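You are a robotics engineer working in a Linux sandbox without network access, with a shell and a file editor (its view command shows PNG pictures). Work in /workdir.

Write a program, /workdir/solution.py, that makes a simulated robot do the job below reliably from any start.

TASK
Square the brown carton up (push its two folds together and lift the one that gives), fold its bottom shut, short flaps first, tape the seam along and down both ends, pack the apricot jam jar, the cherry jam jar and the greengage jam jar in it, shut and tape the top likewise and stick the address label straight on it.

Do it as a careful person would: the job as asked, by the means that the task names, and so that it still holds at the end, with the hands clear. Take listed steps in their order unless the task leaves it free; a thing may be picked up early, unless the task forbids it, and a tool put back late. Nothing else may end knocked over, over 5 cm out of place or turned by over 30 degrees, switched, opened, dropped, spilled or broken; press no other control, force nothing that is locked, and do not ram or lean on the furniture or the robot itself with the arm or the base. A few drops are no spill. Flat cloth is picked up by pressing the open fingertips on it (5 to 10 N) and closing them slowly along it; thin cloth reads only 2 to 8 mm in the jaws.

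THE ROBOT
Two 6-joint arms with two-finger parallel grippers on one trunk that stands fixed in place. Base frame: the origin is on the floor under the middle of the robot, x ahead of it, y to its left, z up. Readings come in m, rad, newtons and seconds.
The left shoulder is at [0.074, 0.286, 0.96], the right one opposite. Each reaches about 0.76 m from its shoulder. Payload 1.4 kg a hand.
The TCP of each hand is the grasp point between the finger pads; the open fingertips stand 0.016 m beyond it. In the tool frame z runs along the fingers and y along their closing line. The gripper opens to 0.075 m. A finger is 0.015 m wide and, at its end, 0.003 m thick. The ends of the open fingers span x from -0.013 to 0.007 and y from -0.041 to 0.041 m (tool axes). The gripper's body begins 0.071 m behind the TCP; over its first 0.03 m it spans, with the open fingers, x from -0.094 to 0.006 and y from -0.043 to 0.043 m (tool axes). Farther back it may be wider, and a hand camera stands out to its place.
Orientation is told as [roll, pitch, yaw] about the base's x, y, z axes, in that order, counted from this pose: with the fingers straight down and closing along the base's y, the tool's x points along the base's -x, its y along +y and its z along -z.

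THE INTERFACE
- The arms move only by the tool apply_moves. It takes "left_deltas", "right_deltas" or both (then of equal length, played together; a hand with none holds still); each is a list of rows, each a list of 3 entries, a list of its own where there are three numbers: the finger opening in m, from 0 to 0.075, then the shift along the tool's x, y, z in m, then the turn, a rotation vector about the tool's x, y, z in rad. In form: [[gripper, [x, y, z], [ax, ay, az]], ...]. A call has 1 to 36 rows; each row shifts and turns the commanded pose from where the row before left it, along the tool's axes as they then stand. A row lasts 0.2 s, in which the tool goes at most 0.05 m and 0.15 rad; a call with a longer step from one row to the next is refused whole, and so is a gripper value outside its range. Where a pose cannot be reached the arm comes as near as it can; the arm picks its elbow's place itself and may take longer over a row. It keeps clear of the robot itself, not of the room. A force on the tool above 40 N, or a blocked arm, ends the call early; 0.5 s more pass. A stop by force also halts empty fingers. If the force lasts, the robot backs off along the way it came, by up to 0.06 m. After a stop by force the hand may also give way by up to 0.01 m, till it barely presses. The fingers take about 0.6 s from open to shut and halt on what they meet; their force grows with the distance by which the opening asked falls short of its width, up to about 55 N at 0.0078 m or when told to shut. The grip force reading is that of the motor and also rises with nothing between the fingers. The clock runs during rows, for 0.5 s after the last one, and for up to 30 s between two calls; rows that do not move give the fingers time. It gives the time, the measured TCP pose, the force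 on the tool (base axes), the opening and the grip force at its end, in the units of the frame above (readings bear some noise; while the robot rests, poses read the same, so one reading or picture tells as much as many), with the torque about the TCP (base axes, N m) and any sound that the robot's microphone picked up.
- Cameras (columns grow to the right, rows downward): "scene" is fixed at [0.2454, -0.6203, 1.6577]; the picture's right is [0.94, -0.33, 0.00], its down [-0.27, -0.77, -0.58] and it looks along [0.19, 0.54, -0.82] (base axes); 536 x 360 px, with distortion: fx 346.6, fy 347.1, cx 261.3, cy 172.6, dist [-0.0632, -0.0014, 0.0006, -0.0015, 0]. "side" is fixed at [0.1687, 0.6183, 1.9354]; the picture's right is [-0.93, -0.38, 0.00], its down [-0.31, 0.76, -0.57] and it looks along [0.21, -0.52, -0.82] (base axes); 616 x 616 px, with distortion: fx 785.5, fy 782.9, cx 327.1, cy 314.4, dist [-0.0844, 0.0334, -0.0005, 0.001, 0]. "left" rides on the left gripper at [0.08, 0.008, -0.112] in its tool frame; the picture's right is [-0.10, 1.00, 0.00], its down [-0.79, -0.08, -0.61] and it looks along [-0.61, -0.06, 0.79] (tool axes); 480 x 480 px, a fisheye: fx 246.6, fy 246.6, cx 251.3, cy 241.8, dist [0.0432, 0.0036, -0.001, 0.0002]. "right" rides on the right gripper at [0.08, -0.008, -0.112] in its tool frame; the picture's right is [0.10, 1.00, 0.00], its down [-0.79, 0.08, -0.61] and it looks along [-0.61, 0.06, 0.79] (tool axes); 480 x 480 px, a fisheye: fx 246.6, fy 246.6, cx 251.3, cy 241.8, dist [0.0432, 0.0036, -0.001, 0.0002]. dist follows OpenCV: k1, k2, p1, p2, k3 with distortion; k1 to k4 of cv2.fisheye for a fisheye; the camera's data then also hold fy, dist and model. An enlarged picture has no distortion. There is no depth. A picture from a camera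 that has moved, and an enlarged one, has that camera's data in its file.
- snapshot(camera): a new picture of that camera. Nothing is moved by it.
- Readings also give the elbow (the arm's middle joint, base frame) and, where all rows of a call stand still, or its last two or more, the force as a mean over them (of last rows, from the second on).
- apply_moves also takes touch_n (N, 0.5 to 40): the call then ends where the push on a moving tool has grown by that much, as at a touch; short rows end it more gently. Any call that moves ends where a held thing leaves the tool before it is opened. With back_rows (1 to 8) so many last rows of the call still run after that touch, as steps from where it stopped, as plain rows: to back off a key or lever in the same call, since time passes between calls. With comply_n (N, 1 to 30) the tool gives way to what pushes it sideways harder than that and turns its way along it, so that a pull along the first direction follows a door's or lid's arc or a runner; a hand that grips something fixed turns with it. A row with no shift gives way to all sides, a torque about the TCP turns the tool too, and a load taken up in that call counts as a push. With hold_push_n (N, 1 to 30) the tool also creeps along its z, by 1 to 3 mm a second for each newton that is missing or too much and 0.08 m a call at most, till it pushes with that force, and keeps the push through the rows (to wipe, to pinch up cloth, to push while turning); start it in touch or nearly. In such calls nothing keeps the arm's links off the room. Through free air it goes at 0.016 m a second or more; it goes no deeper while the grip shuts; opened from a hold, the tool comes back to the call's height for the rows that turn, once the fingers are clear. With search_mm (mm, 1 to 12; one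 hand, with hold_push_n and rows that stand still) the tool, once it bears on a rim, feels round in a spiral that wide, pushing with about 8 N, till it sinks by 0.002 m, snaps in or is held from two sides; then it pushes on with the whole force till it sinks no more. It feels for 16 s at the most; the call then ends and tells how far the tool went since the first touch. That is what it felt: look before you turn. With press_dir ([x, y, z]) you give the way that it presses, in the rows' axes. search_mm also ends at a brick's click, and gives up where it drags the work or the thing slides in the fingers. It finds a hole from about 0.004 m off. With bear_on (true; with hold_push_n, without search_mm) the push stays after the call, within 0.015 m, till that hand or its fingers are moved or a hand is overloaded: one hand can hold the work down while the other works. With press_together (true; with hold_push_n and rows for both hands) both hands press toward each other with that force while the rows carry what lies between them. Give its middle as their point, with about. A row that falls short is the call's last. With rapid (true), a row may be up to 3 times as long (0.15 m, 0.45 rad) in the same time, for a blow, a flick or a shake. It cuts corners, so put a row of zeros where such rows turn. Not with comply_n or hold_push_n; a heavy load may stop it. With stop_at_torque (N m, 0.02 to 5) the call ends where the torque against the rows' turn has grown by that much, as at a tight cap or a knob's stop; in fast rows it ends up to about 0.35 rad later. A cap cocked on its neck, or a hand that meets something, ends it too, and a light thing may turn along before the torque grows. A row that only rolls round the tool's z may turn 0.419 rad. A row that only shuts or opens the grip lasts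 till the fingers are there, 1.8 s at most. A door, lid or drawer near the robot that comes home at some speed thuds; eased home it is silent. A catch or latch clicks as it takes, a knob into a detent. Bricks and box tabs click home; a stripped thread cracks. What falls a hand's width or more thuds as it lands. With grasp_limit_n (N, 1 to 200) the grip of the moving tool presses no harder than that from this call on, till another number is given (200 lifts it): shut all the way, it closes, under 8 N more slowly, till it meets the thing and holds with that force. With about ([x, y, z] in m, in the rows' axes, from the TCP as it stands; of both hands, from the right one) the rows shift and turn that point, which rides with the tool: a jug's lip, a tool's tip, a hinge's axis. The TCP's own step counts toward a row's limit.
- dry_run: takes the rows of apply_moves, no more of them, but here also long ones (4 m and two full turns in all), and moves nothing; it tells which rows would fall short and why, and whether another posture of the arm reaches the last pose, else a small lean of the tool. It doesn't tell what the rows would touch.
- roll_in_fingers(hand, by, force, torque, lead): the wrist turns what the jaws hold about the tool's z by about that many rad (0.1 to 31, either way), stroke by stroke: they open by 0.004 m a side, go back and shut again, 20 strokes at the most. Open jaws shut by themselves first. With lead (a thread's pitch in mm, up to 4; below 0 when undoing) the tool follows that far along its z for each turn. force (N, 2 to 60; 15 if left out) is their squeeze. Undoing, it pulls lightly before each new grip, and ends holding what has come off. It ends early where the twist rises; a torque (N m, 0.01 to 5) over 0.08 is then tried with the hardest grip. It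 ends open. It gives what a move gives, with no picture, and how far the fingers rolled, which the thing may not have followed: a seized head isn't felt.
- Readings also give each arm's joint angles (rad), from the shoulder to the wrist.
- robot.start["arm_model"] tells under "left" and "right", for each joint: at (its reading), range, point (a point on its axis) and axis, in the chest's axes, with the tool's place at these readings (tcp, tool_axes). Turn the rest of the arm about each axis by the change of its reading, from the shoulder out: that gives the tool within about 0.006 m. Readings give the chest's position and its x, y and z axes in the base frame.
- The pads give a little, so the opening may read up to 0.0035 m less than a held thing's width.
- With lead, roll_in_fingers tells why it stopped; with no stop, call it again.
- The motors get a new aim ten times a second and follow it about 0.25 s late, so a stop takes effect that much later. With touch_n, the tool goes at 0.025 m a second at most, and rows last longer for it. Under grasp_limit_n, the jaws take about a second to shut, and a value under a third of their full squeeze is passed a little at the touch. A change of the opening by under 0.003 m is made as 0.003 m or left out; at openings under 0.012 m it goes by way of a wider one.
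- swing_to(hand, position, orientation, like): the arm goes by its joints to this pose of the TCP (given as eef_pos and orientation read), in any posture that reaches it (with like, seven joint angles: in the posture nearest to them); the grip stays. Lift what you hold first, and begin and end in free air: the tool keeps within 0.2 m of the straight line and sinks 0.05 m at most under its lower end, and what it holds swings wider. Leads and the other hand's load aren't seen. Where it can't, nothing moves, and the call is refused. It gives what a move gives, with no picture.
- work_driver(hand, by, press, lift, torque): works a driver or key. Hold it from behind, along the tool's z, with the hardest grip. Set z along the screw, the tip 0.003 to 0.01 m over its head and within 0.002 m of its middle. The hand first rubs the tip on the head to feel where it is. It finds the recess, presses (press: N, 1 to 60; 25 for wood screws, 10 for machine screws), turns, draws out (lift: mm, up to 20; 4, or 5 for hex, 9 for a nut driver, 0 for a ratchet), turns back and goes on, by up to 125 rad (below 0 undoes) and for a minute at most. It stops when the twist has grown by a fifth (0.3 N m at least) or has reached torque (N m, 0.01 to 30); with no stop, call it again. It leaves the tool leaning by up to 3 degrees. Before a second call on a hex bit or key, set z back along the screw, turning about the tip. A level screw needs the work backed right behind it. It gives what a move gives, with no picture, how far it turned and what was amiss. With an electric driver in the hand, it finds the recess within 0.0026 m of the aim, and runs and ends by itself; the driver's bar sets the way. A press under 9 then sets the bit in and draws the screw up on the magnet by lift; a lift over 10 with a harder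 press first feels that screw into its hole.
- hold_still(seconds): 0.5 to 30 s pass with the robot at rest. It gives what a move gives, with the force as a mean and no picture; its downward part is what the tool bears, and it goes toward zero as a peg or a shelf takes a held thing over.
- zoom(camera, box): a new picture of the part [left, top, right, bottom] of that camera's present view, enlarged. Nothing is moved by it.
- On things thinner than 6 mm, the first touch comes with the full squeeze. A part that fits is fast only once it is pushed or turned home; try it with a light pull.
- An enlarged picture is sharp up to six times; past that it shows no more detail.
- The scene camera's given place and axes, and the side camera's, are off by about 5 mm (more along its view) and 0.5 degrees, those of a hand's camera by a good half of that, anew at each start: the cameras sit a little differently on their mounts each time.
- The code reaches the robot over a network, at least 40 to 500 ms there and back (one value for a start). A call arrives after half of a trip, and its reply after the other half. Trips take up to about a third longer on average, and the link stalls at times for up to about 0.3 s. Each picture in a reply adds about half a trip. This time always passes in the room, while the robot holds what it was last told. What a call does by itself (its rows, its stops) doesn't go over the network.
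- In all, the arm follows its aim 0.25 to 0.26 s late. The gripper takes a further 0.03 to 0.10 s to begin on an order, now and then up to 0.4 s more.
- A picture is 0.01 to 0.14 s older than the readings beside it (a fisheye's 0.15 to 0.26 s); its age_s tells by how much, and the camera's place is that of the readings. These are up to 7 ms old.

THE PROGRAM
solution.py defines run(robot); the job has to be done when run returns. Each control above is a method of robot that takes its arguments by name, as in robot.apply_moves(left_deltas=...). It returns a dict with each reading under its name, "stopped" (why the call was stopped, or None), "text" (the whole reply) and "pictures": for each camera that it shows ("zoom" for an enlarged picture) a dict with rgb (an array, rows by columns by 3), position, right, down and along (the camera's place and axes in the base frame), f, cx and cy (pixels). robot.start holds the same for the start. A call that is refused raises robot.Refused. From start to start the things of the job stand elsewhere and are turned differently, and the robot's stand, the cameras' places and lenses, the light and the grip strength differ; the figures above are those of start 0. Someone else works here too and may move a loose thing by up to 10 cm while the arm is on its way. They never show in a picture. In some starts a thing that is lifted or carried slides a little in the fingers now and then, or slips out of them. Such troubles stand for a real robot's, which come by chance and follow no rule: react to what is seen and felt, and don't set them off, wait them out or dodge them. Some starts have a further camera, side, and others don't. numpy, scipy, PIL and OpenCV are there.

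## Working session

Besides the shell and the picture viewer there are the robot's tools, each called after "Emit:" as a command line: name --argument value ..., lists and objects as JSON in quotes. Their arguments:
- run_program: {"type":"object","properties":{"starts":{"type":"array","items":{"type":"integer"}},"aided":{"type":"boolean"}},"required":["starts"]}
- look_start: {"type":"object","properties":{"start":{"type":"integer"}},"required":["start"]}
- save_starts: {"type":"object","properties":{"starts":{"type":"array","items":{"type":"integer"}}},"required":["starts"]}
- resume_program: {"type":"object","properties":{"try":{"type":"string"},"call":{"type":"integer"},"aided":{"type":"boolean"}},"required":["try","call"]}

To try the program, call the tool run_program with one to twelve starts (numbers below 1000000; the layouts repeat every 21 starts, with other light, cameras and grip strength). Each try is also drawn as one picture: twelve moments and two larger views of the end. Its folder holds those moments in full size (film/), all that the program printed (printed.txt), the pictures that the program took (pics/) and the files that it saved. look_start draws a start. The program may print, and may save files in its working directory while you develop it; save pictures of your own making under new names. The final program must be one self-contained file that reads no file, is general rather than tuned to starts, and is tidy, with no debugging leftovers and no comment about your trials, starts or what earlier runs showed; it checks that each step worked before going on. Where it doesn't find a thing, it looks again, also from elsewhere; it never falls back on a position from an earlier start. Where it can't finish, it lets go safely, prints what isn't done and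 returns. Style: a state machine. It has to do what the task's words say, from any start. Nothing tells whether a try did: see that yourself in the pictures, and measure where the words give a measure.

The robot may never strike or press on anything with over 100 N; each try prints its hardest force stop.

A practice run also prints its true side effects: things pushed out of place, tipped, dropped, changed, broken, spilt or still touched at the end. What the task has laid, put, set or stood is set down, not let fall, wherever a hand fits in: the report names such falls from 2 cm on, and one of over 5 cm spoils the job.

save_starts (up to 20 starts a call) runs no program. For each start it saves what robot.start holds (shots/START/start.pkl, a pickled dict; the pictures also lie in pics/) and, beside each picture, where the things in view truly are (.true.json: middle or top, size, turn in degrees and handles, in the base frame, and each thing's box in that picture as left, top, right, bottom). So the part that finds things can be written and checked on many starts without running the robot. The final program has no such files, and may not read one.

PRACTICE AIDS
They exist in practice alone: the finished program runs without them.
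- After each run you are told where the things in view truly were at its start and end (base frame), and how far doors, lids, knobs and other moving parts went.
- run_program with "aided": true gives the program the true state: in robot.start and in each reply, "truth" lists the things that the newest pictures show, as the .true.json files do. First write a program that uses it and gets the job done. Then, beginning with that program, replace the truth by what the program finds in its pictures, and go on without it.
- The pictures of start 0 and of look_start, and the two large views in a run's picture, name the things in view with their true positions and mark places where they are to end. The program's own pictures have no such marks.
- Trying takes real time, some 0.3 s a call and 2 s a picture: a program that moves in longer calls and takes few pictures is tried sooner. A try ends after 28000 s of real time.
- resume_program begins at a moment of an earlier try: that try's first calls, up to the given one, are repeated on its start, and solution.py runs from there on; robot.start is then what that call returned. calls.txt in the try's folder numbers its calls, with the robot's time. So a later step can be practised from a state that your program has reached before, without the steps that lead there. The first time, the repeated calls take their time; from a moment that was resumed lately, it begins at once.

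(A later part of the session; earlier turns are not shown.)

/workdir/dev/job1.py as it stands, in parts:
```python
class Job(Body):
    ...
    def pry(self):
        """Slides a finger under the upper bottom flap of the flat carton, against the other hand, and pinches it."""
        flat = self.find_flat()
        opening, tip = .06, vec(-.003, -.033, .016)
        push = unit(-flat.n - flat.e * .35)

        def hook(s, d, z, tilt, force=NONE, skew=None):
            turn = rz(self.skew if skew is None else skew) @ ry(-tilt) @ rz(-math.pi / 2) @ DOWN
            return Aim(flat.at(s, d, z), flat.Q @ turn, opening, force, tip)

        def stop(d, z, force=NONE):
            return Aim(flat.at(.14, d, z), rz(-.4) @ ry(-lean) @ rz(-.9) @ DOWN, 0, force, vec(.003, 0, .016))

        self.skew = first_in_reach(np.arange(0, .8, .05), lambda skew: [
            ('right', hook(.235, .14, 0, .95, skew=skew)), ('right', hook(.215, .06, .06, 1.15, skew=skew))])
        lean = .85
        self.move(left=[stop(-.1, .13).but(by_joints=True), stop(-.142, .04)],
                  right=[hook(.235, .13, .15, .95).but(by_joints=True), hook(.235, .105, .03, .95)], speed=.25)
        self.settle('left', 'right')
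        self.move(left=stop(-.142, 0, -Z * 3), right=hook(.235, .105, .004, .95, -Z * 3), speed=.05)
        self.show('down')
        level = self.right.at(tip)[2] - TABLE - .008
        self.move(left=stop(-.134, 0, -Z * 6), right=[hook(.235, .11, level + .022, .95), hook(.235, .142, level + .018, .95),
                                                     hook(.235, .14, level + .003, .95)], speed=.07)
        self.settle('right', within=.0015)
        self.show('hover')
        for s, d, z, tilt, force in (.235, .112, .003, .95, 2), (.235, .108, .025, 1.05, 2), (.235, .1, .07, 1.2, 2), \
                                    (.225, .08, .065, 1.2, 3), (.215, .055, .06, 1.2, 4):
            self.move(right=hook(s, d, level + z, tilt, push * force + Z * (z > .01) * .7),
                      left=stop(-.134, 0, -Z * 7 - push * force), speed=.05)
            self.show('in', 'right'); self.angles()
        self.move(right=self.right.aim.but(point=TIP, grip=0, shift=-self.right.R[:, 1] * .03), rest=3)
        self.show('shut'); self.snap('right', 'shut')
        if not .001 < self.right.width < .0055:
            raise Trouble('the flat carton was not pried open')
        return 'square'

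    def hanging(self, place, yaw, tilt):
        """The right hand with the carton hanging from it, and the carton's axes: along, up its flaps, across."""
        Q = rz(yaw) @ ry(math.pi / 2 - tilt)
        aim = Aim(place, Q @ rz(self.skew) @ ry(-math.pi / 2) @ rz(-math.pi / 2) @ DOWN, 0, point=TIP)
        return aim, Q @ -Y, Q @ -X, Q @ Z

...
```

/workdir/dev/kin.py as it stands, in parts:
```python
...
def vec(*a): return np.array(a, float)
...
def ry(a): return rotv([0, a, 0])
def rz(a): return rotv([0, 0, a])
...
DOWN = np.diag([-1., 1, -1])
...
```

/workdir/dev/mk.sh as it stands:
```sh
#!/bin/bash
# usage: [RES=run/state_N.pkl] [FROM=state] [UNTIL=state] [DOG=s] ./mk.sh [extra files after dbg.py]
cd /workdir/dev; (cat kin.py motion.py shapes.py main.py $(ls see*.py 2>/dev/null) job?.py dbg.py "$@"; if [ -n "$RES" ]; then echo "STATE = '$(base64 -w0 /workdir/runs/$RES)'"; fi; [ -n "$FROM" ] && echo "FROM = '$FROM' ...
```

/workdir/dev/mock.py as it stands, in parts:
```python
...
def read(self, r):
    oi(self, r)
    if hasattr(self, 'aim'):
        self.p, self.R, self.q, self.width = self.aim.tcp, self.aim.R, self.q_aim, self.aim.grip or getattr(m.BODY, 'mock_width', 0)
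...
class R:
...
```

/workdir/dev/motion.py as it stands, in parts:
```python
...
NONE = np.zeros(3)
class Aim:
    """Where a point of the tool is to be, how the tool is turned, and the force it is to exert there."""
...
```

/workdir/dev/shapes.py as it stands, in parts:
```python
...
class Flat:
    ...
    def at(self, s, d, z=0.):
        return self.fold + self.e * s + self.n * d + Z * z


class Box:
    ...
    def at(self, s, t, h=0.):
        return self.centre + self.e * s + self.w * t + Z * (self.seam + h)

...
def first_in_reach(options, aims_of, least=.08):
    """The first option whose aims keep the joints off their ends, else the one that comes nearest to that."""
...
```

```bash
cd /workdir/dev; python3 - <<'E'
s=open('job1.py').read()
s=s.replace("opening, tip = .06, vec(-.003, -.033, .016)","opening, tip = .06, vec(-.003, .033, .016)")
s=s.replace('''        def hook(s, d, z, tilt, force=NONE, skew=None):
            turn = rz(self.skew if skew is None else skew) @ ry(-tilt) @ rz(-math.pi / 2) @ DOWN
            return Aim(flat.at(s, d, z), flat.Q @ turn, opening, force, tip)
''','''        def hook(s, d, z, tilt, force=NONE):
            return Aim(flat.at(s, d, z), flat.Q @ ry(-tilt) @ rz(math.pi / 2) @ DOWN, opening, force, tip)
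''')
s=s.replace('''        self.skew = first_in_reach(np.arange(0, .8, .05), lambda skew: [
            ('right', hook(.235, .14, 0, .95, skew=skew)), ('right', hook(.215, .06, .06, 1.15, skew=skew))])
''','''        low = first_in_reach(np.arange(.95, .6, -.05), lambda tilt: [('right', hook(.235, .142, -.005, tilt))])
''')
s=s.replace("hook(.235, .13, .15, .95)","hook(.235, .13, .15, low)").replace("hook(.235, .105, .03, .95)","hook(.235, .105, .03, low)").replace("hook(.235, .105, .004, .95, -Z * 3)","hook(.235, .105, .004, low, -Z * 3)")
s=s.replace("level + .022, .95), hook(.235, .142, level + .018, .95)","level + .022, low), hook(.235, .142, level + .018, low)").replace("level + .003, .95)]","level + .003, low)]")
s=s.replace("(.235, .112, .003, .95, 2), (.235, .108, .025, 1.05, 2)","(.235, .112, .003, low, 2), (.235, .108, .025, low + .1, 2)")
s=s.replace("shift=-self.right.R[:, 1] * .03","shift=self.right.R[:, 1] * .03")
s=s.replace("Q @ rz(self.skew) @ ry(-math.pi / 2) @ rz(-math.pi / 2) @ DOWN","Q @ ry(-math.pi / 2) @ rz(math.pi / 2) @ DOWN")
open('job1.py','w').write(s)
E
./mk.sh && timeout 600 python3 mock.py 0 1 2 3 5 7 8 10 11 14 18
```

```text
ok
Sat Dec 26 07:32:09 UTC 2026
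--- start 0
spot [ 0.451 -0.02   0.74 ]
!!! NEAR square:412 ('arms',) Lbody-Rbody(+7) 3mm
wall 1 s
sim time 60
--- start 1
spot [0.45 0.06 0.74]
!!! NEAR square:412 ('arms',) Lbody-Rbody(+7) 7mm
wall 1 s
sim time 60
--- start 2
spot [0.477 0.06  0.74 ]
!!! NEAR square:412 ('arms',) Lbody-Rbody(+7) 7mm
wall 1 s
sim time 61
--- start 3
spot [0.45   0.0025 0.74  ]
!!! NEAR square:412 ('arms',) Lbody-Rbody(+7) 3mm
wall 1 s
sim time 61
--- start 5
spot [0.45 0.06 0.74]
!!! NEAR square:412 ('arms',) Lbody-Rbody(+7) 7mm
wall 1 s
sim time 59
--- start 7
spot [0.45  0.011 0.74 ]
!!! NEAR square:412 ('arms',) Lbody-Rbody(+7) 3mm
wall 1 s
sim time 62
--- start 8
spot [0.45 0.06 0.74]
!!! NEAR square:412 ('arms',) Lbody-Rbody(+7) 7mm
wall 1 s
sim time 60
--- start 10
spot [0.491 0.06  0.74 ]
!!! NEAR square:412 ('arms',) Lbody-Rbody(+7) 7mm
wall 1 s
sim time 61
--- start 11
spot [ 0.45   -0.0065  0.74  ]
!!! MARGIN pry:377 right 0.00 [ 1.12  0.73  2.42 -0.92  2.51 -1.01] [ 0.354 -0.053  0.805]
!!! MARGIN square:408 right 0.01 [ 1.13  0.71  2.42 -0.89  2.52 -1.  ] [ 0.353 -0.051  0.809]
!!! NEAR square:412 ('arms',) Lbody-Rbody(+7) 3mm
wall 1 s
sim time 61
--- start 14
spot [ 0.45 -0.02  0.74]
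!!! NEAR square:412 ('arms',) Lbody-Rbody(+7) 3mm
wall 1 s
sim time 61
--- start 18
spot [ 0.45 -0.02  0.74]
!!! NEAR square:412 ('arms',) Lbody-Rbody(+7) 3mm
wall 1 s
sim time 61
```

Emit:
run_program --starts '[0,2,8,11]' --aided true

```text
start 0: the program ran to its end; ended at 24 s after 14 calls; force stops 0; side effects: parcel left top is still touched; picture: runs/063_start0/film.png
truly, at the start (base frame, m): brown carton middle [0.526, 0.044, 0.742], turned -85.0 degrees; apricot jam jar middle [0.411, -0.336, 0.782], turned -78.0 degrees; brown carton inside top [0.484, 0.04, 0.819], turned -85.0 degrees; cherry jam jar middle [0.433, -0.443, 0.782], turned -78.0 degrees; greengage jam jar middle [0.505, -0.372, 0.782], turned -78.0 degrees; address label middle [0.41, 0.26, 0.815], turned -100.0 degrees; brown carton left bottom flap middle [0.441, 0.066, 0.749], turned to 0.0 degrees (shut 90.0, open 0.0); brown carton front bottom flap middle [0.44, 0.036, 0.742], turned to 0.0 degrees (shut 90.0, open 0.0); label feeder middle [0.436, 0.255, 0.777], turned -100.0 degrees; jam board middle [0.461, -0.381, 0.746], turned -78.0 degrees; brown carton back bottom flap middle [0.454, -0.113, 0.751], turned to 0.0 degrees (shut 90.0, open 0.0); brown carton left wall middle [0.523, 0.074, 0.749], turned to 2.0 degrees (shut 90.0, open 0.0); brown carton right bottom flap middle [0.46, -0.143, 0.744], turned to -0.0 degrees (shut 90.0, open 0.0); brown carton back wall middle [0.54, -0.106, 0.751], turned to 178.0 degrees (shut 90.0, open 0.0); brown carton left top flap middle [0.605, 0.081, 0.749], turned to 0.0 degrees (shut 90.0, open 0.0); brown carton front top flap middle [0.612, 0.052, 0.742], turned to 0.0 degrees (shut 90.0, open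 0.0)
truly, at the end (base frame, m): brown carton middle [0.526, 0.043, 0.742], turned -84.0 degrees; apricot jam jar middle [0.411, -0.336, 0.782], turned -78.0 degrees; brown carton inside top [0.484, 0.039, 0.819], turned -84.0 degrees; cherry jam jar middle [0.433, -0.443, 0.782], turned -78.0 degrees; greengage jam jar middle [0.505, -0.372, 0.782], turned -78.0 degrees; address label middle [0.41, 0.26, 0.815], turned -100.0 degrees; brown carton front top flap middle [0.612, 0.052, 0.742], turned to -0.0 degrees (shut 90.0, open 0.0); brown carton left top flap middle [0.605, 0.081, 0.748], turned to 0.4 degrees (shut 90.0, open 0.0); brown carton back bottom flap middle [0.455, -0.114, 0.751], turned to 0.5 degrees (shut 90.0, open 0.0); brown carton back wall middle [0.54, -0.106, 0.751], turned to 178.0 degrees (shut 90.0, open 0.0); brown carton back top flap middle [0.626, -0.098, 0.751], turned to 0.5 degrees (shut 90.0, open 0.0); brown carton left wall middle [0.523, 0.073, 0.748], turned to 2.0 degrees (shut 90.0, open 0.0); brown carton front bottom flap middle [0.44, 0.035, 0.742], turned to 0.0 degrees (shut 90.0, open 0.0); brown carton left bottom flap middle [0.441, 0.065, 0.748], turned to 0.0 degrees (shut 90.0, open 0.0); carton leaflet middle [0.86, -0.043, 0.873], turned -88.0 degrees; label feeder middle [0.436, 0.255, 0.777], turned -100.0 degrees
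truly, parts that move: brown carton left bottom flap turns from 90 (shut) to 0 (open) degrees: 0 at the start, 0 to 0 on the way, 0 at the end; brown carton front bottom flap turns from 90 (shut) to 0 (open) degrees: 0 at the start, 0 to 0 on the way, 0 at the end; brown carton back bottom flap turns from 90 (shut) to 0 (open) degrees: 0 at the start, 0 to 0.6 on the way, 0.5 at the end; brown carton left wall turns from 90 (shut) to 0 (open) degrees: 2 at the start, 2 to 2 on the way, 2 at the end; brown carton right bottom flap turns from 90 (shut) to 0 (open) degrees: -0 at the start, -0.1 to -0 on the way, -0.1 at the end; brown carton back wall turns from 90 (shut) to 0 (open) degrees: 178 at the start, 178 to 178 on the way, 178 at the end; brown carton left top flap turns from 90 (shut) to 0 (open) degrees: 0 at the start, 0 to 0.5 on the way, 0.4 at the end; brown carton front top flap turns from 90 (shut) to 0 (open) degrees: 0 at the start, 0 to 0 on the way, -0 at the end
spot [ 0.451 -0.02   0.74 ]
== mark pry call 0 t=0
down l p [0.665 0.024 0.742] err [-6.  3.  2.] deg [1.3 0.9 0.1] F [-5.4  2.6  6.2] w 0.0 m 0.28
down r p [ 0.433 -0.1    0.745] err [ 1. -5.  1.] deg [-1.5 -0.3 -0.9] F [-3.5 -0.6  5.7] w 0.0597 m 0.74
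hover l p [0.664 0.023 0.742] err [2. 2. 2.] deg [ 0.4 -1.2  0.3] F [ 4.7 -1.8  4.1] w 0.0 m 0.34
hover r p [ 0.4   -0.096  0.74 ] err [2. 2. 1.] deg [ 0.2 -0.3 -0. ] F [ 0.2 -0.3 -1.8] w 0.06 m 0.55
in r p [ 0.436 -0.084  0.751] err [10. 12. 12.] deg [ 2.2 -2.  -0.3] F [-1.7 -0.5  1.2] w 0.06 m 0.72
    bbf=0 btf=0 bw=178 fbf=0 ftf=-0 lbf=0 ltf=0 lw=2 rbf=-0 [0.484, 0.04, 0.819] -85.0 tilt 0
in r p [ 0.439 -0.087  0.771] err [ 9.  8. 10.] deg [ 2.3 -1.9 -0. ] F [ 1.7  0.6 -0.9] w 0.06 m 0.67
    bbf=0 btf=0 bw=178 fbf=0 ftf=-0 lbf=0 ltf=0 lw=2 rbf=-0 [0.484, 0.04, 0.819] -85.0 tilt 0
in r p [ 0.446 -0.088  0.817] err [ 8.  6. 11.] deg [ 2.2 -1.6 -0. ] F [ 1.8  1.1 -1.3] w 0.06 m 0.53
    bbf=0 btf=0 bw=178 fbf=0 ftf=-0 lbf=0 ltf=0 lw=2 rbf=-0 [0.484, 0.04, 0.819] -85.0 tilt 0
[11] stopped in row 3 (left hand): the arm was blocked (hand on something outside); the commanded pose is now the measured one []
in r p [ 0.464 -0.076  0.857] err [0. 0. 0.] deg [0. 0. 0.] F [-0.3  0.4 -0.3] w 0.06 m 0.54
    bbf=0 btf=0 bw=178 fbf=0 ftf=-0 lbf=0 ltf=0 lw=2 rbf=-0 [0.484, 0.039, 0.819] -84.0 tilt 0
[12] None ['left hand out of reach, approached as far as the arm can: row 2 (row 2: the arm would meet the other arm; short by 0.019 m and 0.052 rad)']
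in r p [ 0.484 -0.06   0.821] err [ 4. 11. 25.] deg [ 4.2 -3.6  0.4] F [ 0.3 -0.4  1.1] w 0.06 m 0.61
    bbf=0 btf=0 bw=178 fbf=0 ftf=-0 lbf=0 ltf=0 lw=2 rbf=-0 [0.484, 0.039, 0.819] -84.0 tilt 0
shut l p [0.652 0.023 0.754] err [-0. -0. -0.] deg [0. 0. 0.] F [1.6 1.5 2.8] w 0.0 m 0.36
shut r p [ 0.486 -0.061  0.821] err [ 3.  8. 22.] deg [ 3.8 -3.4  0.6] F [ 0.6 -0.2  0.8] w 0.0 m 0.52
TROUBLE the flat carton was not pried open
wall 39 s

start 2: the program ran to its end; ended at 24 s after 14 calls; force stops 0; side effects: none; picture: runs/063_start2/film.png
truly, at the start (base frame, m): brown carton middle [0.51, 0.142, 0.742], turned -65.0 degrees; apricot jam jar middle [0.446, -0.224, 0.782], turned -88.0 degrees; brown carton inside top [0.471, 0.124, 0.818], turned -65.0 degrees; cherry jam jar middle [0.45, -0.333, 0.782], turned -88.0 degrees; greengage jam jar middle [0.533, -0.276, 0.782], turned -88.0 degrees; address label middle [0.426, 0.375, 0.815], turned -92.0 degrees; brown carton left bottom flap middle [0.422, 0.134, 0.748], turned to 0.0 degrees (shut 90.0, open 0.0); brown carton front bottom flap middle [0.431, 0.105, 0.742], turned to 0.0 degrees (shut 90.0, open 0.0); brown carton left wall middle [0.497, 0.169, 0.748], turned to 2.0 degrees (shut 90.0, open 0.0); brown carton back bottom flap middle [0.494, -0.031, 0.751], turned to 0.0 degrees (shut 90.0, open 0.0); label feeder middle [0.452, 0.374, 0.777], turned -92.0 degrees; brown carton right bottom flap middle [0.51, -0.056, 0.744], turned to -0.0 degrees (shut 90.0, open 0.0); brown carton left top flap middle [0.572, 0.204, 0.748], turned to 0.0 degrees (shut 90.0, open 0.0); brown carton back wall middle [0.573, 0.006, 0.751], turned to 178.0 degrees (shut 90.0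, open 0.0); brown carton front top flap middle [0.588, 0.178, 0.742], turned to 0.0 degrees (shut 90.0, open 0.0); jam board middle [0.488, -0.277, 0.746], turned -88.0 degrees
truly, at the end (base frame, m): brown carton middle [0.511, 0.141, 0.742], turned -65.0 degrees; apricot jam jar middle [0.446, -0.224, 0.782], turned -88.0 degrees; brown carton inside top [0.473, 0.124, 0.819], turned -65.0 degrees; cherry jam jar middle [0.45, -0.333, 0.782], turned -88.0 degrees; greengage jam jar middle [0.533, -0.276, 0.782], turned -88.0 degrees; address label middle [0.426, 0.375, 0.815], turned -92.0 degrees; brown carton front top flap middle [0.589, 0.178, 0.742], turned to -0.1 degrees (shut 90.0, open 0.0); brown carton left top flap middle [0.573, 0.203, 0.748], turned to 0.5 degrees (shut 90.0, open 0.0); brown carton back bottom flap middle [0.495, -0.031, 0.751], turned to 0.5 degrees (shut 90.0, open 0.0); brown carton back wall middle [0.574, 0.005, 0.751], turned to 178.0 degrees (shut 90.0, open 0.0); brown carton back top flap middle [0.652, 0.042, 0.751], turned to 0.0 degrees (shut 90.0, open 0.0); brown carton left wall middle [0.498, 0.169, 0.748], turned to 2.0 degrees (shut 90.0, open 0.0); brown carton front bottom flap middle [0.433, 0.105, 0.742], turned to 0.0 degrees (shut 90.0, open 0.0); brown carton left bottom flap middle [0.423, 0.134, 0.748], turned to 0.0 degrees (shut 90.0, open 0.0); label feeder middle [0.452, 0.374, 0.777], turned -92.0 degrees; carton leaflet middle [0.914, 0.077, 0.873], turned -88.0 degrees
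truly, parts that move: brown carton left bottom flap turns from 90 (shut) to 0 (open) degrees: 0 at the start, 0 to 0 on the way, 0 at the end; brown carton front bottom flap turns from 90 (shut) to 0 (open) degrees: 0 at the start, 0 to 0 on the way, 0 at the end; brown carton left wall turns from 90 (shut) to 0 (open) degrees: 2 at the start, 2 to 2 on the way, 2 at the end; brown carton back bottom flap turns from 90 (shut) to 0 (open) degrees: 0 at the start, 0 to 0.5 on the way, 0.5 at the end; brown carton right bottom flap turns from 90 (shut) to 0 (open) degrees: -0 at the start, -0.1 to -0 on the way, -0.1 at the end; brown carton left top flap turns from 90 (shut) to 0 (open) degrees: 0 at the start, 0 to 0.5 on the way, 0.5 at the end; brown carton back wall turns from 90 (shut) to 0 (open) degrees: 178 at the start, 178 to 178 on the way, 178 at the end; brown carton front top flap turns from 90 (shut) to 0 (open) degrees: 0 at the start, -0.1 to 0 on the way, -0.1 at the end
spot [0.477 0.06  0.74 ]
== mark pry call 0 t=0
down l p [0.647 0.173 0.743] err [-5.  3.  3.] deg [0.8 1.5 0.1] F [-11.5   2.3  11.8] w 0.0 m 0.85
down r p [ 0.468 -0.022  0.742] err [-1. -2. -2.] deg [0.  0.3 0.7] F [-2.9 -1.7  5.5] w 0.0597 m 0.68
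hover l p [0.646 0.168 0.743] err [1. 2. 3.] deg [ 0.3 -0.6  0.5] F [1.2 0.7 5.7] w 0.0 m 0.90
hover r p [ 0.44  -0.035  0.74 ] err [3. 1. 3.] deg [ 0.8 -0.5 -0.7] F [-0.2 -0.6 -1.2] w 0.06 m 0.70
in r p [ 0.473 -0.012  0.752] err [10. 12. 14.] deg [ 2.9 -2.4  0.7] F [-1.6 -0.8  1. ] w 0.06 m 0.69
    bbf=0 btf=0 bw=178 fbf=0 ftf=-0 lbf=0 ltf=0 lw=2 rbf=-0 [0.473, 0.124, 0.819] -65.0 tilt 0
in r p [ 0.476 -0.015  0.772] err [10.  7. 12.] deg [ 2.1 -2.3  0.2] F [ 1.8  0.2 -1. ] w 0.06 m 0.66
    bbf=0 btf=0 bw=178 fbf=0 ftf=-0 lbf=0 ltf=0 lw=2 rbf=-0 [0.473, 0.124, 0.819] -65.0 tilt 0
in r p [ 0.48  -0.013  0.816] err [ 7.  5. 11.] deg [ 2.  -1.9  0.2] F [ 1.2  1.3 -1.8] w 0.06 m 0.52
    bbf=0 btf=0 bw=178 fbf=0 ftf=-0 lbf=0 ltf=0 lw=2 rbf=-0 [0.473, 0.124, 0.819] -65.0 tilt 0
in r p [0.499 0.01  0.823] err [11. 11. 24.] deg [ 3.5 -3.5  0.4] F [-0.8 -1.7  0.7] w 0.06 m 0.57
    bbf=0 btf=0 bw=178 fbf=0 ftf=-0 lbf=0 ltf=0 lw=2 rbf=-0 [0.473, 0.124, 0.819] -65.0 tilt 0
[12] stopped in row 4 (left hand): the arm was blocked (hand on something outside); the commanded pose is now the measured one []
in r p [0.515 0.024 0.859] err [0. 0. 0.] deg [0. 0. 0.] F [ 0.1 -0.4  0.1] w 0.06 m 0.55
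    bbf=0 btf=0 bw=178 fbf=0 ftf=-0 lbf=0 ltf=0 lw=2 rbf=-0 [0.473, 0.124, 0.819] -65.0 tilt 0
shut l p [0.636 0.171 0.757] err [0. 0. 0.] deg [ 0.1 -0.   0. ] F [-0.1  1.2  1. ] w 0.0 m 0.92
shut r p [0.522 0.026 0.822] err [ 2. -5. -4.] deg [-0.   0.2 -0.9] F [ 0.6 -0.7 -0.3] w 0.0 m 0.46
TROUBLE the flat carton was not pried open
wall 35 s

start 8: the program ran to its end; ended at 12 s after 10 calls; force stops 0; side effects: none; picture: runs/063_start8/film.png
truly, at the start (base frame, m): brown carton middle [0.455, 0.186, 0.742], turned -99.0 degrees; apricot jam jar middle [0.41, -0.33, 0.782], turned 95.0 degrees; brown carton inside top [0.414, 0.193, 0.818], turned -99.0 degrees; cherry jam jar middle [0.4, -0.221, 0.782], turned 95.0 degrees; greengage jam jar middle [0.32, -0.283, 0.782], turned 95.0 degrees; address label middle [0.402, 0.434, 0.815], turned -117.0 degrees; brown carton right bottom flap middle [0.347, 0.021, 0.744], turned to -0.0 degrees (shut 90.0, open 0.0); jam board middle [0.365, -0.279, 0.746], turned 95.0 degrees; brown carton back bottom flap middle [0.348, 0.051, 0.751], turned to 0.0 degrees (shut 90.0, open 0.0); brown carton back wall middle [0.433, 0.038, 0.751], turned to 178.0 degrees (shut 90.0, open 0.0); brown carton front bottom flap middle [0.37, 0.199, 0.742], turned to 0.0 degrees (shut 90.0, open 0.0); brown carton left bottom flap middle [0.378, 0.228, 0.748], turned to 0.0 degrees (shut 90.0, open 0.0); brown carton left wall middle [0.46, 0.216, 0.748], turned to 2.0 degrees (shut 90.0, open 0.0); brown carton back top flap middle [0.518, 0.025, 0.751], turned to 0.0 degrees (shut 90.0, open 0.0); brown carton left top flap middle [0.541, 0.204, 0.748], turned to 0.0 degrees (shut 90.0, open 0.0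); brown carton front top flap middle [0.541, 0.173, 0.742], turned to 0.0 degrees (shut 90.0, open 0.0)
truly, at the end (base frame, m): brown carton middle [0.455, 0.186, 0.742], turned -99.0 degrees; apricot jam jar middle [0.41, -0.33, 0.782], turned 95.0 degrees; brown carton inside top [0.414, 0.193, 0.818], turned -99.0 degrees; cherry jam jar middle [0.4, -0.221, 0.782], turned 95.0 degrees; greengage jam jar middle [0.32, -0.283, 0.782], turned 95.0 degrees; address label middle [0.402, 0.434, 0.815], turned -117.0 degrees; brown carton left wall middle [0.46, 0.216, 0.748], turned to 2.0 degrees (shut 90.0, open 0.0); brown carton front top flap middle [0.541, 0.173, 0.742], turned to 0.0 degrees (shut 90.0, open 0.0); brown carton back wall middle [0.433, 0.038, 0.751], turned to 178.0 degrees (shut 90.0, open 0.0); brown carton left top flap middle [0.541, 0.204, 0.748], turned to 0.0 degrees (shut 90.0, open 0.0); brown carton right bottom flap middle [0.347, 0.021, 0.744], turned to -0.0 degrees (shut 90.0, open 0.0); brown carton back top flap middle [0.518, 0.025, 0.751], turned to 0.0 degrees (shut 90.0, open 0.0); brown carton back bottom flap middle [0.348, 0.051, 0.751], turned to 0.0 degrees (shut 90.0, open 0.0); brown carton front bottom flap middle [0.37, 0.199, 0.742], turned to 0.0 degrees (shut 90.0, open 0.0); brown carton left bottom flap middle [0.378, 0.228, 0.748], turned to 0.0 degrees (shut 90.0, open 0.0); label feeder middle [0.425, 0.423, 0.777], turned -117.0 degrees
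truly, parts that move: brown carton right bottom flap turns from 90 (shut) to 0 (open) degrees: -0 at the start, -0 to -0 on the way, -0 at the end; brown carton back bottom flap turns from 90 (shut) to 0 (open) degrees: 0 at the start, 0 to 0 on the way, 0 at the end; brown carton back wall turns from 90 (shut) to 0 (open) degrees: 178 at the start, 178 to 178 on the way, 178 at the end; brown carton front bottom flap turns from 90 (shut) to 0 (open) degrees: 0 at the start, 0 to 0 on the way, 0 at the end; brown carton left bottom flap turns from 90 (shut) to 0 (open) degrees: 0 at the start, 0 to 0 on the way, 0 at the end; brown carton left wall turns from 90 (shut) to 0 (open) degrees: 2 at the start, 2 to 2 on the way, 2 at the end; brown carton back top flap turns from 90 (shut) to 0 (open) degrees: 0 at the start, 0 to 0 on the way, 0 at the end; brown carton left top flap turns from 90 (shut) to 0 (open) degrees: 0 at the start, 0 to 0 on the way, 0 at the end
cked (arm near the other arm); the commanded pose is now the measured one []
hover l p [0.464 0.136 0.893] err [0. 0. 0.] deg [0. 0. 0.] F [0.1 0.3 0.6] w 0.0 m 1.06
hover r p [ 0.345 -0.02   0.923] err [0. 0. 0.] deg [0. 0. 0.] F [0.1 0.4 0.1] w 0.06 m 0.45
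[4] None ['left hand out of reach, approached as far as the arm can: row 1 (row 1: the arm would meet the other arm; short by 0.014 m and 0.035 rad)', 'right hand out of reach, approached as far as the arm can: row 1 (row 1: the arm would meet the other arm; short by 0.012 m and 0.052 rad)']
in r p [ 0.345 -0.02   0.923] err [0. 0. 0.] deg [0. 0. 0.] F [-0.2 -0.7  0.2] w 0.06 m 0.45
    bbf=0 btf=0 bw=178 fbf=0 ftf=0 lbf=0 ltf=0 lw=2 rbf=-0 [0.414, 0.193, 0.818] -99.0 tilt 0
[5] None ['right hand out of reach, approached as far as the arm can: row 1 (row 1: the arm would meet the other arm; short by 0.009 m and 0.035 rad)']
in r p [ 0.345 -0.02   0.923] err [0. 0. 0.] deg [0. 0. 0.] F [ 0.  -0.1  0.1] w 0.06 m 0.45
    bbf=0 btf=0 bw=178 fbf=0 ftf=0 lbf=0 ltf=0 lw=2 rbf=-0 [0.414, 0.193, 0.818] -99.0 tilt 0
[6] None ['right hand out of reach, approached as far as the arm can: row 1 (row 1: the arm would meet the other arm; short by 0.007 m and 0.035 rad)']
in r p [ 0.345 -0.02   0.923] err [0. 0. 0.] deg [0. 0. 0.] F [-1.  -0.3 -0.1] w 0.06 m 0.45
    bbf=0 btf=0 bw=178 fbf=0 ftf=0 lbf=0 ltf=0 lw=2 rbf=-0 [0.414, 0.193, 0.818] -99.0 tilt 0
[7] None ['right hand out of reach, approached as far as the arm can: row 1 (row 1: the arm would meet the other arm; short by 0.007 m and 0.035 rad)']
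in r p [ 0.345 -0.02   0.923] err [0. 0. 0.] deg [0. 0. 0.] F [-0.3 -1.2  0.3] w 0.06 m 0.45
    bbf=0 btf=0 bw=178 fbf=0 ftf=0 lbf=0 ltf=0 lw=2 rbf=-0 [0.414, 0.193, 0.818] -99.0 tilt 0
[8] None ['right hand out of reach, approached as far as the arm can: row 1 (row 1: the arm would meet the other arm; short by 0.008 m and 0.052 rad)']
in r p [ 0.345 -0.019  0.923] err [0. 0. 0.] deg [0. 0. 0.] F [-0.8 -1.1 -0.6] w 0.06 m 0.45
    bbf=0 btf=0 bw=178 fbf=0 ftf=0 lbf=0 ltf=0 lw=2 rbf=-0 [0.414, 0.193, 0.818] -99.0 tilt 0
[9] None ['right hand out of reach, approached as far as the arm can: row 1 (row 1: the arm would meet the other arm; short by 0.025 m and 0.017 rad)']
shut l p [0.472 0.135 0.87 ] err [-110.    4.  130.] deg [-8.7 24.4 20.6] F [-0.3 -0.5  0.1] w 0.0 m 1.10
shut r p [ 0.345 -0.019  0.923] err [0. 0. 0.] deg [0. 0. 0.] F [-0.9 -1.1 -0.4] w 0.0 m 0.45
TROUBLE the flat carton was not pried open
wall 20 s

start 11: the program ran to its end; ended at 63 s after 32 calls; force stops 0; side effects: none; picture: runs/063_start11/film.png
truly, at the start (base frame, m): brown carton middle [0.415, 0.065, 0.742], turned -86.0 degrees; apricot jam jar middle [0.379, -0.288, 0.782], turned -112.0 degrees; brown carton inside top [0.373, 0.062, 0.818], turned -86.0 degrees; cherry jam jar middle [0.338, -0.39, 0.782], turned -112.0 degrees; greengage jam jar middle [0.438, -0.371, 0.782], turned -112.0 degrees; address label middle [0.373, 0.281, 0.815], turned -97.0 degrees; brown carton right bottom flap middle [0.346, -0.12, 0.744], turned to -0.0 degrees (shut 90.0, open 0.0); brown carton back bottom flap middle [0.34, -0.091, 0.751], turned to 0.0 degrees (shut 90.0, open 0.0); brown carton right wall middle [0.429, -0.114, 0.744], turned to 2.0 degrees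 (shut 90.0, open 0.0); label feeder middle [0.399, 0.278, 0.777], turned -97.0 degrees; brown carton back wall middle [0.426, -0.084, 0.751], turned to 178.0 degrees (shut 90.0, open 0.0); jam board middle [0.396, -0.354, 0.746], turned -112.0 degrees; brown carton right top flap middle [0.511, -0.108, 0.744], turned to -0.0 degrees (shut 90.0, open 0.0); brown carton back top flap middle [0.512, -0.077, 0.751], turned to 0.0 degrees (shut 90.0, open 0.0); brown carton front bottom flap middle [0.328, 0.059, 0.742], turned to 0.0 degrees (shut 90.0, open 0.0); brown carton left bottom flap middle [0.33, 0.089, 0.748], turned to 0.0 degrees (shut 90.0, open 0.0)
truly, at the end (base frame, m): brown carton middle [0.324, -0.044, 0.742], turned -11.0 degrees; apricot jam jar middle [0.379, -0.288, 0.782], turned -112.0 degrees; brown carton inside top [0.315, -0.085, 0.819], turned -11.0 degrees; cherry jam jar middle [0.338, -0.39, 0.782], turned -112.0 degrees; greengage jam jar middle [0.438, -0.371, 0.782], turned -112.0 degrees; address label middle [0.373, 0.281, 0.815], turned -97.0 degrees; label feeder middle [0.399, 0.278, 0.777], turned -97.0 degrees; jam board middle [0.396, -0.354, 0.746], turned -112.0 degrees; brown carton left top flap middle [0.309, 0.043, 0.761], turned to -0.7 degrees (shut 90.0, open 0.0); brown carton front top flap middle [0.341, 0.041, 0.742], turned to 0.4 degrees (shut 90.0, open 0.0); brown carton back top flap middle [0.485, 0.011, 0.775], turned to -0.3 degrees (shut 90.0, open 0.0); brown carton left wall middle [0.293, -0.038, 0.76], turned to 11.2 degrees (shut 90.0, open 0.0); brown carton right top flap middle [0.515, 0.001, 0.757], turned to 0.9 degrees (shut 90.0, open 0.0); brown carton left bottom flap middle [0.276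, -0.118, 0.76], turned to 1.0 degrees (shut 90.0, open 0.0); brown carton front bottom flap middle [0.307, -0.129, 0.742], turned to -0.2 degrees (shut 90.0, open 0.0); brown carton back bottom flap middle [0.451, -0.158, 0.775], turned to -0.5 degrees (shut 90.0, open 0.0)
truly, parts that move: brown carton right bottom flap turns from 90 (shut) to 0 (open) degrees: -0 at the start, -3.5 to -0 on the way, -1.2 at the end; brown carton back bottom flap turns from 90 (shut) to 0 (open) degrees: 0 at the start, -6.4 to 2.7 on the way, -0.5 at the end; brown carton right wall turns from 90 (shut) to 0 (open) degrees: 2 at the start, 2 to 46 on the way, 23.4 at the end; brown carton back wall turns from 90 (shut) to 0 (open) degrees: 178 at the start, 134 to 178 on the way, 156.6 at the end; brown carton right top flap turns from 90 (shut) to 0 (open) degrees: -0 at the start, -0 to 1.3 on the way, 0.9 at the end; brown carton back top flap turns from 90 (shut) to 0 (open) degrees: 0 at the start, -1.3 to 0 on the way, -0.3 at the end; brown carton front bottom flap turns from 90 (shut) to 0 (open) degrees: 0 at the start, -5.6 to 0 on the way, -0.2 at the end; brown carton left bottom flap turns from 90 (shut) to 0 (open) degrees: 0 at the start, 0 to 2.9 on the way, 1 at the end
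862] -83.0 tilt 17
in r p [ 0.346 -0.055  0.808] err [3. 5. 6.] deg [ 1.3 -0.8 -0.2] F [-3.2 -1.2  0.7] w 0.0601 m 0.13
    bbf=-2 btf=0 bw=178 fbf=-1 ftf=1 lbf=0 ltf=-1 lw=2 rbf=-1 rw=2 [0.4, 0.062, 0.865] -83.0 tilt 18
[12] None ['right hand out of reach, approached as far as the arm can: row 3 (row 3: the arm would meet the other arm; short by 0.005 m and 0.0 rad)']
in r p [ 0.357 -0.052  0.84 ] err [0. 0. 0.] deg [0. 0. 0.] F [-6.4 -2.8  2.2] w 0.0601 m 0.18
    bbf=-4 btf=0 bw=178 fbf=-4 ftf=1 lbf=0 ltf=-1 lw=2 rbf=-3 rw=2 [0.399, 0.061, 0.865] -83.0 tilt 18
[13] stopped in row 4 (right hand): the arm was blocked (hand on the robot's body); the commanded pose is now the measured one ['the right wrist leant on something, up to 19 N']
shut l p [0.544 0.048 0.753] err [0. 0. 0.] deg [0. 0. 0.] F [-0.4  0.3  2.1] w 0.0 m 1.13
shut r p [ 0.351 -0.054  0.814] err [0. 0. 0.] deg [0. 0. 0.] F [-1.5 -0.5  0.2] w 0.0027 m 0.02
== mark square call 14 t=23.6
[15] None ['the right wrist leant on something, up to 5 N']
   hang bbf=2 btf=-1 bw=171 fbf=-2 ftf=1 lbf=0 ltf=-1 lw=9 rbf=-2 rw=9 [0.433, 0.155, 1.012] -68.0 tilt 65
[19] stopped in row 3 (left hand): the arm was blocked (arm near the other arm); the commanded pose is now the measured one []
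door l p [0.421 0.222 1.005] err [0. 0. 0.] deg [0. 0. 0.] F [-2.2  0.6 -0.3] w 0.0 m 0.18
door r p [0.414 0.027 1.033] err [0. 0. 0.] deg [0. 0. 0.] F [-0.5  0.3 -0.2] w 0.0026 m 0.22
   door bbf=2 btf=-1 bw=171 fbf=-2 ftf=1 lbf=0 ltf=-1 lw=9 rbf=-2 rw=9 [0.434, 0.156, 1.013] -68.0 tilt 65
[22] stopped in row 10 (left hand): the arm was blocked (arm near the other arm); the commanded pose is now the measured one []
door l p [0.383 0.085 0.945] err [0. 0. 0.] deg [0. 0. 0.] F [-0.3  0.9 -0.6] w 0.0 m 0.67
door r p [ 0.412 -0.011  1.026] err [0. 0. 0.] deg [0. 0. 0.] F [-0.4 -0.1 -0.1] w 0.0026 m 0.16
   door bbf=-1 btf=-1 bw=134 fbf=-2 ftf=0 lbf=3 ltf=-1 lw=46 rbf=-2 rw=46 [0.376, 0.043, 0.963] -67.0 tilt 68
== mark stand call 24 t=46.3
down r p [0.435 0.04  0.973] err [-2.  4. -2.] deg [ 0.5  0.5 -0.3] F [-2.2 -2.1 -2.5] w 0.0026 m 0.09
   tilt 0.20 bbf=0 btf=-1 bw=151 fbf=-1 ftf=0 lbf=1 lw=29 rbf=-2 rtf=1 rw=29 [0.36, 0.094, 0.947] -28.0 tilt 78
   eased bbf=1 btf=-1 bw=157 fbf=-1 ftf=1 lbf=1 lw=23 rbf=-1 rtf=1 rw=23 [0.358, 0.118, 0.911] -29.0 tilt 86
[31] None ['heard: thud']
   stands bbf=-0 btf=-0 fbf=-0 ftf=0 lbf=1 ltf=-1 lw=11 rtf=1 [0.315, -0.085, 0.819] -11.0 tilt 0
== mark fold_short call 32 t=62.3
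wall 110 s
```

```bash
cd /workdir/dev; cat e_wedge.py; cat ../runs/030_start0/printed.txt | cut -c1-200 | head -50; head -12 ../runs/063_start8/printed.txt | cut -c1-250;  head -12 ../runs/063_start11/printed.txt | cut -c1-250
```

```text
def run(robot):
    b = begin(robot); T = b.T
    def geo():
        T = b.T; c = vec(*T['brown carton']['centre']); yaw = rad(T['brown carton']['yaw']); c[2] = .74
        e = vec(math.cos(yaw), math.sin(yaw), 0); Q = rz(yaw + math.pi/2)
        return c - e*.105, e, -Q @ X, Q
    A, e, n, Q = geo()
    P = lambda s, d, z: A + e*s + n*d + Z*z
    g = .06
    RR = lambda t: Q @ rz(.3) @ ry(-t) @ rz(-math.pi/2) @ DOWN
    RL = lambda t: Q @ rz(-.45) @ ry(-t) @ rz(-.9) @ DOWN
    z0 = [0, 0]
    R = lambda d, z, f=NONE, t=.95, s=.235: Aim(P(s, d, z + z0[1]), RR(t), g, f, vec(-.003, -g/2-.003, .016))
    L = lambda z, f=NONE: Aim(P(.14, -.145, z), RL(.85), 0, f, vec(.003, 0, .016))
    b.move(left=[L(.12).but(n*.05, by_joints=True), L(.04)], right=[R(.145, .15).but(by_joints=True), R(.145, .025)]); b.show('above')
    b.move(left=L(0, -Z*7), right=R(.145, -.003, -Z*1), speed=.05); b.show('down'); b.angles()
    z0[1] = b.right.at(b.right.aim.point)[2] - .74
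    b.move(right=R(.14, .004), speed=.04); b.show('hover', 'right')
    u = unit(-n - e*.35)
    b.move(right=R(.108, .003, u*2), left=L(0, -Z*7 - u*2), speed=.04); b.show('in'); b.angles()
    b.mark()
    b.move(right=[R(.108, .025, u*2 + Z*.5, t=1.05), R(.10, .07, u*2 + Z*.5, t=1.2)], speed=.04); b.show('up'); b.angles()
    b.snap('right', 'a0')
    b.move(right=R(.08, .065, u*3 + Z*1, t=1.2, s=.225), left=L(0, -Z*7 - u*3), speed=.04); b.show('in'); b.angles()
    b.move(right=R(.055, .06, u*4 + Z*1, t=1.2, s=.215), left=L(0, -Z*7 - u*4), speed=.04); b.show('in'); b.angles()
    b.snap('right', 'a1'); b.look('a2', P(.2, .05, .03), .4); b.mark()
above l p [0.675 0.022 0.782] err [1. 0. 2.] deg [-0.3 -0.1  0.3] F [-3.8  1.   0.1] w 0.0 m 0.25
above r p [ 0.387 -0.102  0.754] err [ -6.  -4. -11.] deg [-1.2  2.  -0.1] F [-0.3 -1.3  0.9] w 0.06 m 0.37
down l p [0.663 0.025 0.74 ] err [-10.   3.  -0.] deg [ 1.   3.1 -0.3] F [-10.1   3.3  14.6] w 0.0 m 0.25
down r p [ 0.39  -0.1    0.731] err [-3. -2. -6.] deg [-0.8  1.1 -0.3] F [-0.5 -1.   1.5] w 0.06 m 0.38
 A bbf=0.0 btf=0.4 bw=178.0 fbf=-0.0 ftf=-0.0 lbf=0.0 ltf=0.4 lw=2.0 rbf=-0.0 [0.526, 0.044, 0.742] -85.0 0
hover r p [ 0.398 -0.097  0.734] err [ 0.  1. -1.] deg [ 0.1  0.2 -0.1] F [-0.4 -0.1  1.5] w 0.06 m 0.39
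[4] stopped in row 5 (left hand): the arm was blocked (hand on something outside); the commanded pose is now the measured one []
in l p [0.656 0.024 0.756] err [0. 0. 0.] deg [0. 0. 0.] F [0.2 0.7 1.5] w 0.0 m 0.25
in r p [ 0.429 -0.087  0.769] err [0. 0. 0.] deg [0. 0. 0.] F [-1.2 -1.   1.7] w 0.06 m 0.46
 A bbf=0.3 btf=0.4 bw=178.0 fbf=-0.0 ftf=0.0 lbf=0.0 ltf=0.4 lw=2.0 rbf=-0.2 [0.529, 0.042, 0.742] -84.0 0
== mark  call 4 t=9.6
up l p [0.658 0.024 0.758] err [2. 0. 2.] deg [-0.1 -0.4  0.1] F [1.4 0.2 0.5] w 0.0 m 0.25
up r p [ 0.442 -0.093  0.806] err [4. 1. 5.] deg [ 0.5 -1.2 -0.4] F [ 0.3  0.6 -1.8] w 0.06 m 0.20
 A bbf=-1.2 btf=0.4 bw=178.0 fbf=-0.0 ftf=0.9 lbf=0.0 ltf=-0.4 lw=2.0 rbf=-0.2 [0.532, 0.039, 0.777] -83.0 17
in l p [0.666 0.021 0.74 ] err [-7. -1. -0.] deg [ 0.6  1.9 -0.5] F [-1.8  1.  11.5] w 0.0 m 0.25
in r p [ 0.467 -0.081  0.813] err [10.  2. 17.] deg [ 1.3 -3.3 -0.8] F [-2.1 -1.   1.5] w 0.06 m 0.26
 A bbf=-2.1 btf=0.4 bw=178.0 fbf=-0.0 ftf=1.1 lbf=0.0 ltf=-0.6 lw=2.0 rbf=-2.9 [0.534, 0.039, 0.784] -82.0 21
[8] stopped in row 5 (left hand): the arm was blocked (hand on something outside); the commanded pose is now the measured one []
in l p [0.659 0.023 0.756] err [0. 0. 0.] deg [0. 0. 0.] F [-1.   2.6  2.5] w 0.0 m 0.25
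in r p [ 0.48  -0.072  0.832] err [0. 0. 0.] deg [0. 0. 0.] F [-0.3  0.1 -1.2] w 0.06 m 0.31
 A bbf=-3.9 btf=0.4 bw=178.0 fbf=-1.6 ftf=1.0 lbf=0.0 ltf=-0.5 lw=2.0 rbf=-7.9 [0.533, 0.038, 0.778] -82.0 18
a2 A bbf=-3.9 btf=0.4 bw=178.0 fbf=-1.6 ftf=1.0 lbf=0.0 ltf=-0.5 lw=2.0 rbf=-7.8 [0.533, 0.038, 0.778] -82.0 18
== mark  call 10 t=None
wall 42 s
spot [0.45 0.06 0.74]
== mark pry call 0 t=0
[1] None ['left hand out of reach, approached as far as the arm can: row 12 (row 12: the arm would meet the other arm; short by 0.008 m and 0.052 rad)', 'right hand out of reach, approached as far as the arm can: row 12 (row 12: the arm would meet th
[2] None ['right hand out of reach, approached as far as the arm can: row 1 (row 1: the arm would meet the other arm; short by 0.007 m and 0.017 rad)']
down l p [0.468 0.136 0.877] err [-123.    7.  137.] deg [-9.1 25.1 21.7] F [ 1.  -0.9  0.2] w 0.0 m 1.12
down r p [ 0.344 -0.021  0.923] err [0. 0. 0.] deg [0. 0. 0.] F [-0.4 -1.4  0.2] w 0.06 m 0.44
[3] stopped in row 1 (left hand): the arm was blocked (arm near the other arm); the commanded pose is now the measured one []
hover l p [0.464 0.136 0.893] err [0. 0. 0.] deg [0. 0. 0.] F [0.1 0.3 0.6] w 0.0 m 1.06
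hover r p [ 0.345 -0.02   0.923] err [0. 0. 0.] deg [0. 0. 0.] F [0.1 0.4 0.1] w 0.06 m 0.45
[4] None ['left hand out of reach, approached as far as the arm can: row 1 (row 1: the arm would meet the other arm; short by 0.014 m and 0.035 rad)', 'right hand out of reach, approached as far as the arm can: row 1 (row 1: the arm would meet the ot
in r p [ 0.345 -0.02   0.923] err [0. 0. 0.] deg [0. 0. 0.] F [-0.2 -0.7  0.2] w 0.06 m 0.45
    bbf=0 btf=0 bw=178 fbf=0 ftf=0 lbf=0 ltf=0 lw=2 rbf=-0 [0.414, 0.193, 0.818] -99.0 tilt 0
spot [ 0.45   -0.0065  0.74  ]
== mark pry call 0 t=0
down l p [0.557 0.046 0.739] err [-2.  6. -1.] deg [1.2 0.1 1. ] F [-2.3  1.   4.3] w 0.0 m 1.12
down r p [ 0.313 -0.076  0.746] err [-6. -4.  2.] deg [-0.6  1.1 -0.2] F [-5.6  0.4 11.8] w 0.0597 m 0.37
hover l p [0.554 0.044 0.739] err [ 3.  4. -1.] deg [ 0.3 -0.8  0.8] F [ 3.4 -1.   3.3] w 0.0 m 1.15
hover r p [ 0.283 -0.076  0.74 ] err [-1. -1. -1.] deg [-0.3  0.1  0.1] F [-0.3  0.3  1.5] w 0.06 m 0.17
in r p [ 0.307 -0.073  0.738] err [-5. -0. -3.] deg [0.2 1.  0.3] F [-4.7 -3.2  0.3] w 0.0603 m 0.31
    bbf=-0 btf=0 bw=178 fbf=0 ftf=-0 ltf=0 lw=2 rbf=-0 rtf=-0 rw=2 [0.371, 0.059, 0.819] -84.0 tilt 0
in r p [ 0.313 -0.072  0.76 ] err [-4.  0. -2.] deg [-0.3  1.1  0.7] F [ 0.   0.8 -2.4] w 0.0602 m 0.32
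    bbf=-2 btf=0 bw=178 fbf=0 ftf=0 ltf=0 lw=2 rbf=-1 rtf=-0 rw=2 [0.378, 0.058, 0.833] -83.0 tilt 5
in r p [ 0.326 -0.067  0.809] err [1. 4. 1.] deg [1.2 0.1 0.3] F [0.2 0.2 0.6] w 0.0601 m 0.13
    bbf=-2 btf=0 bw=178 fbf=0 ftf=0 ltf=0 lw=2 rbf=-1 rtf=-0 rw=2 [0.397, 0.06, 0.862] -83.0 tilt 17
```

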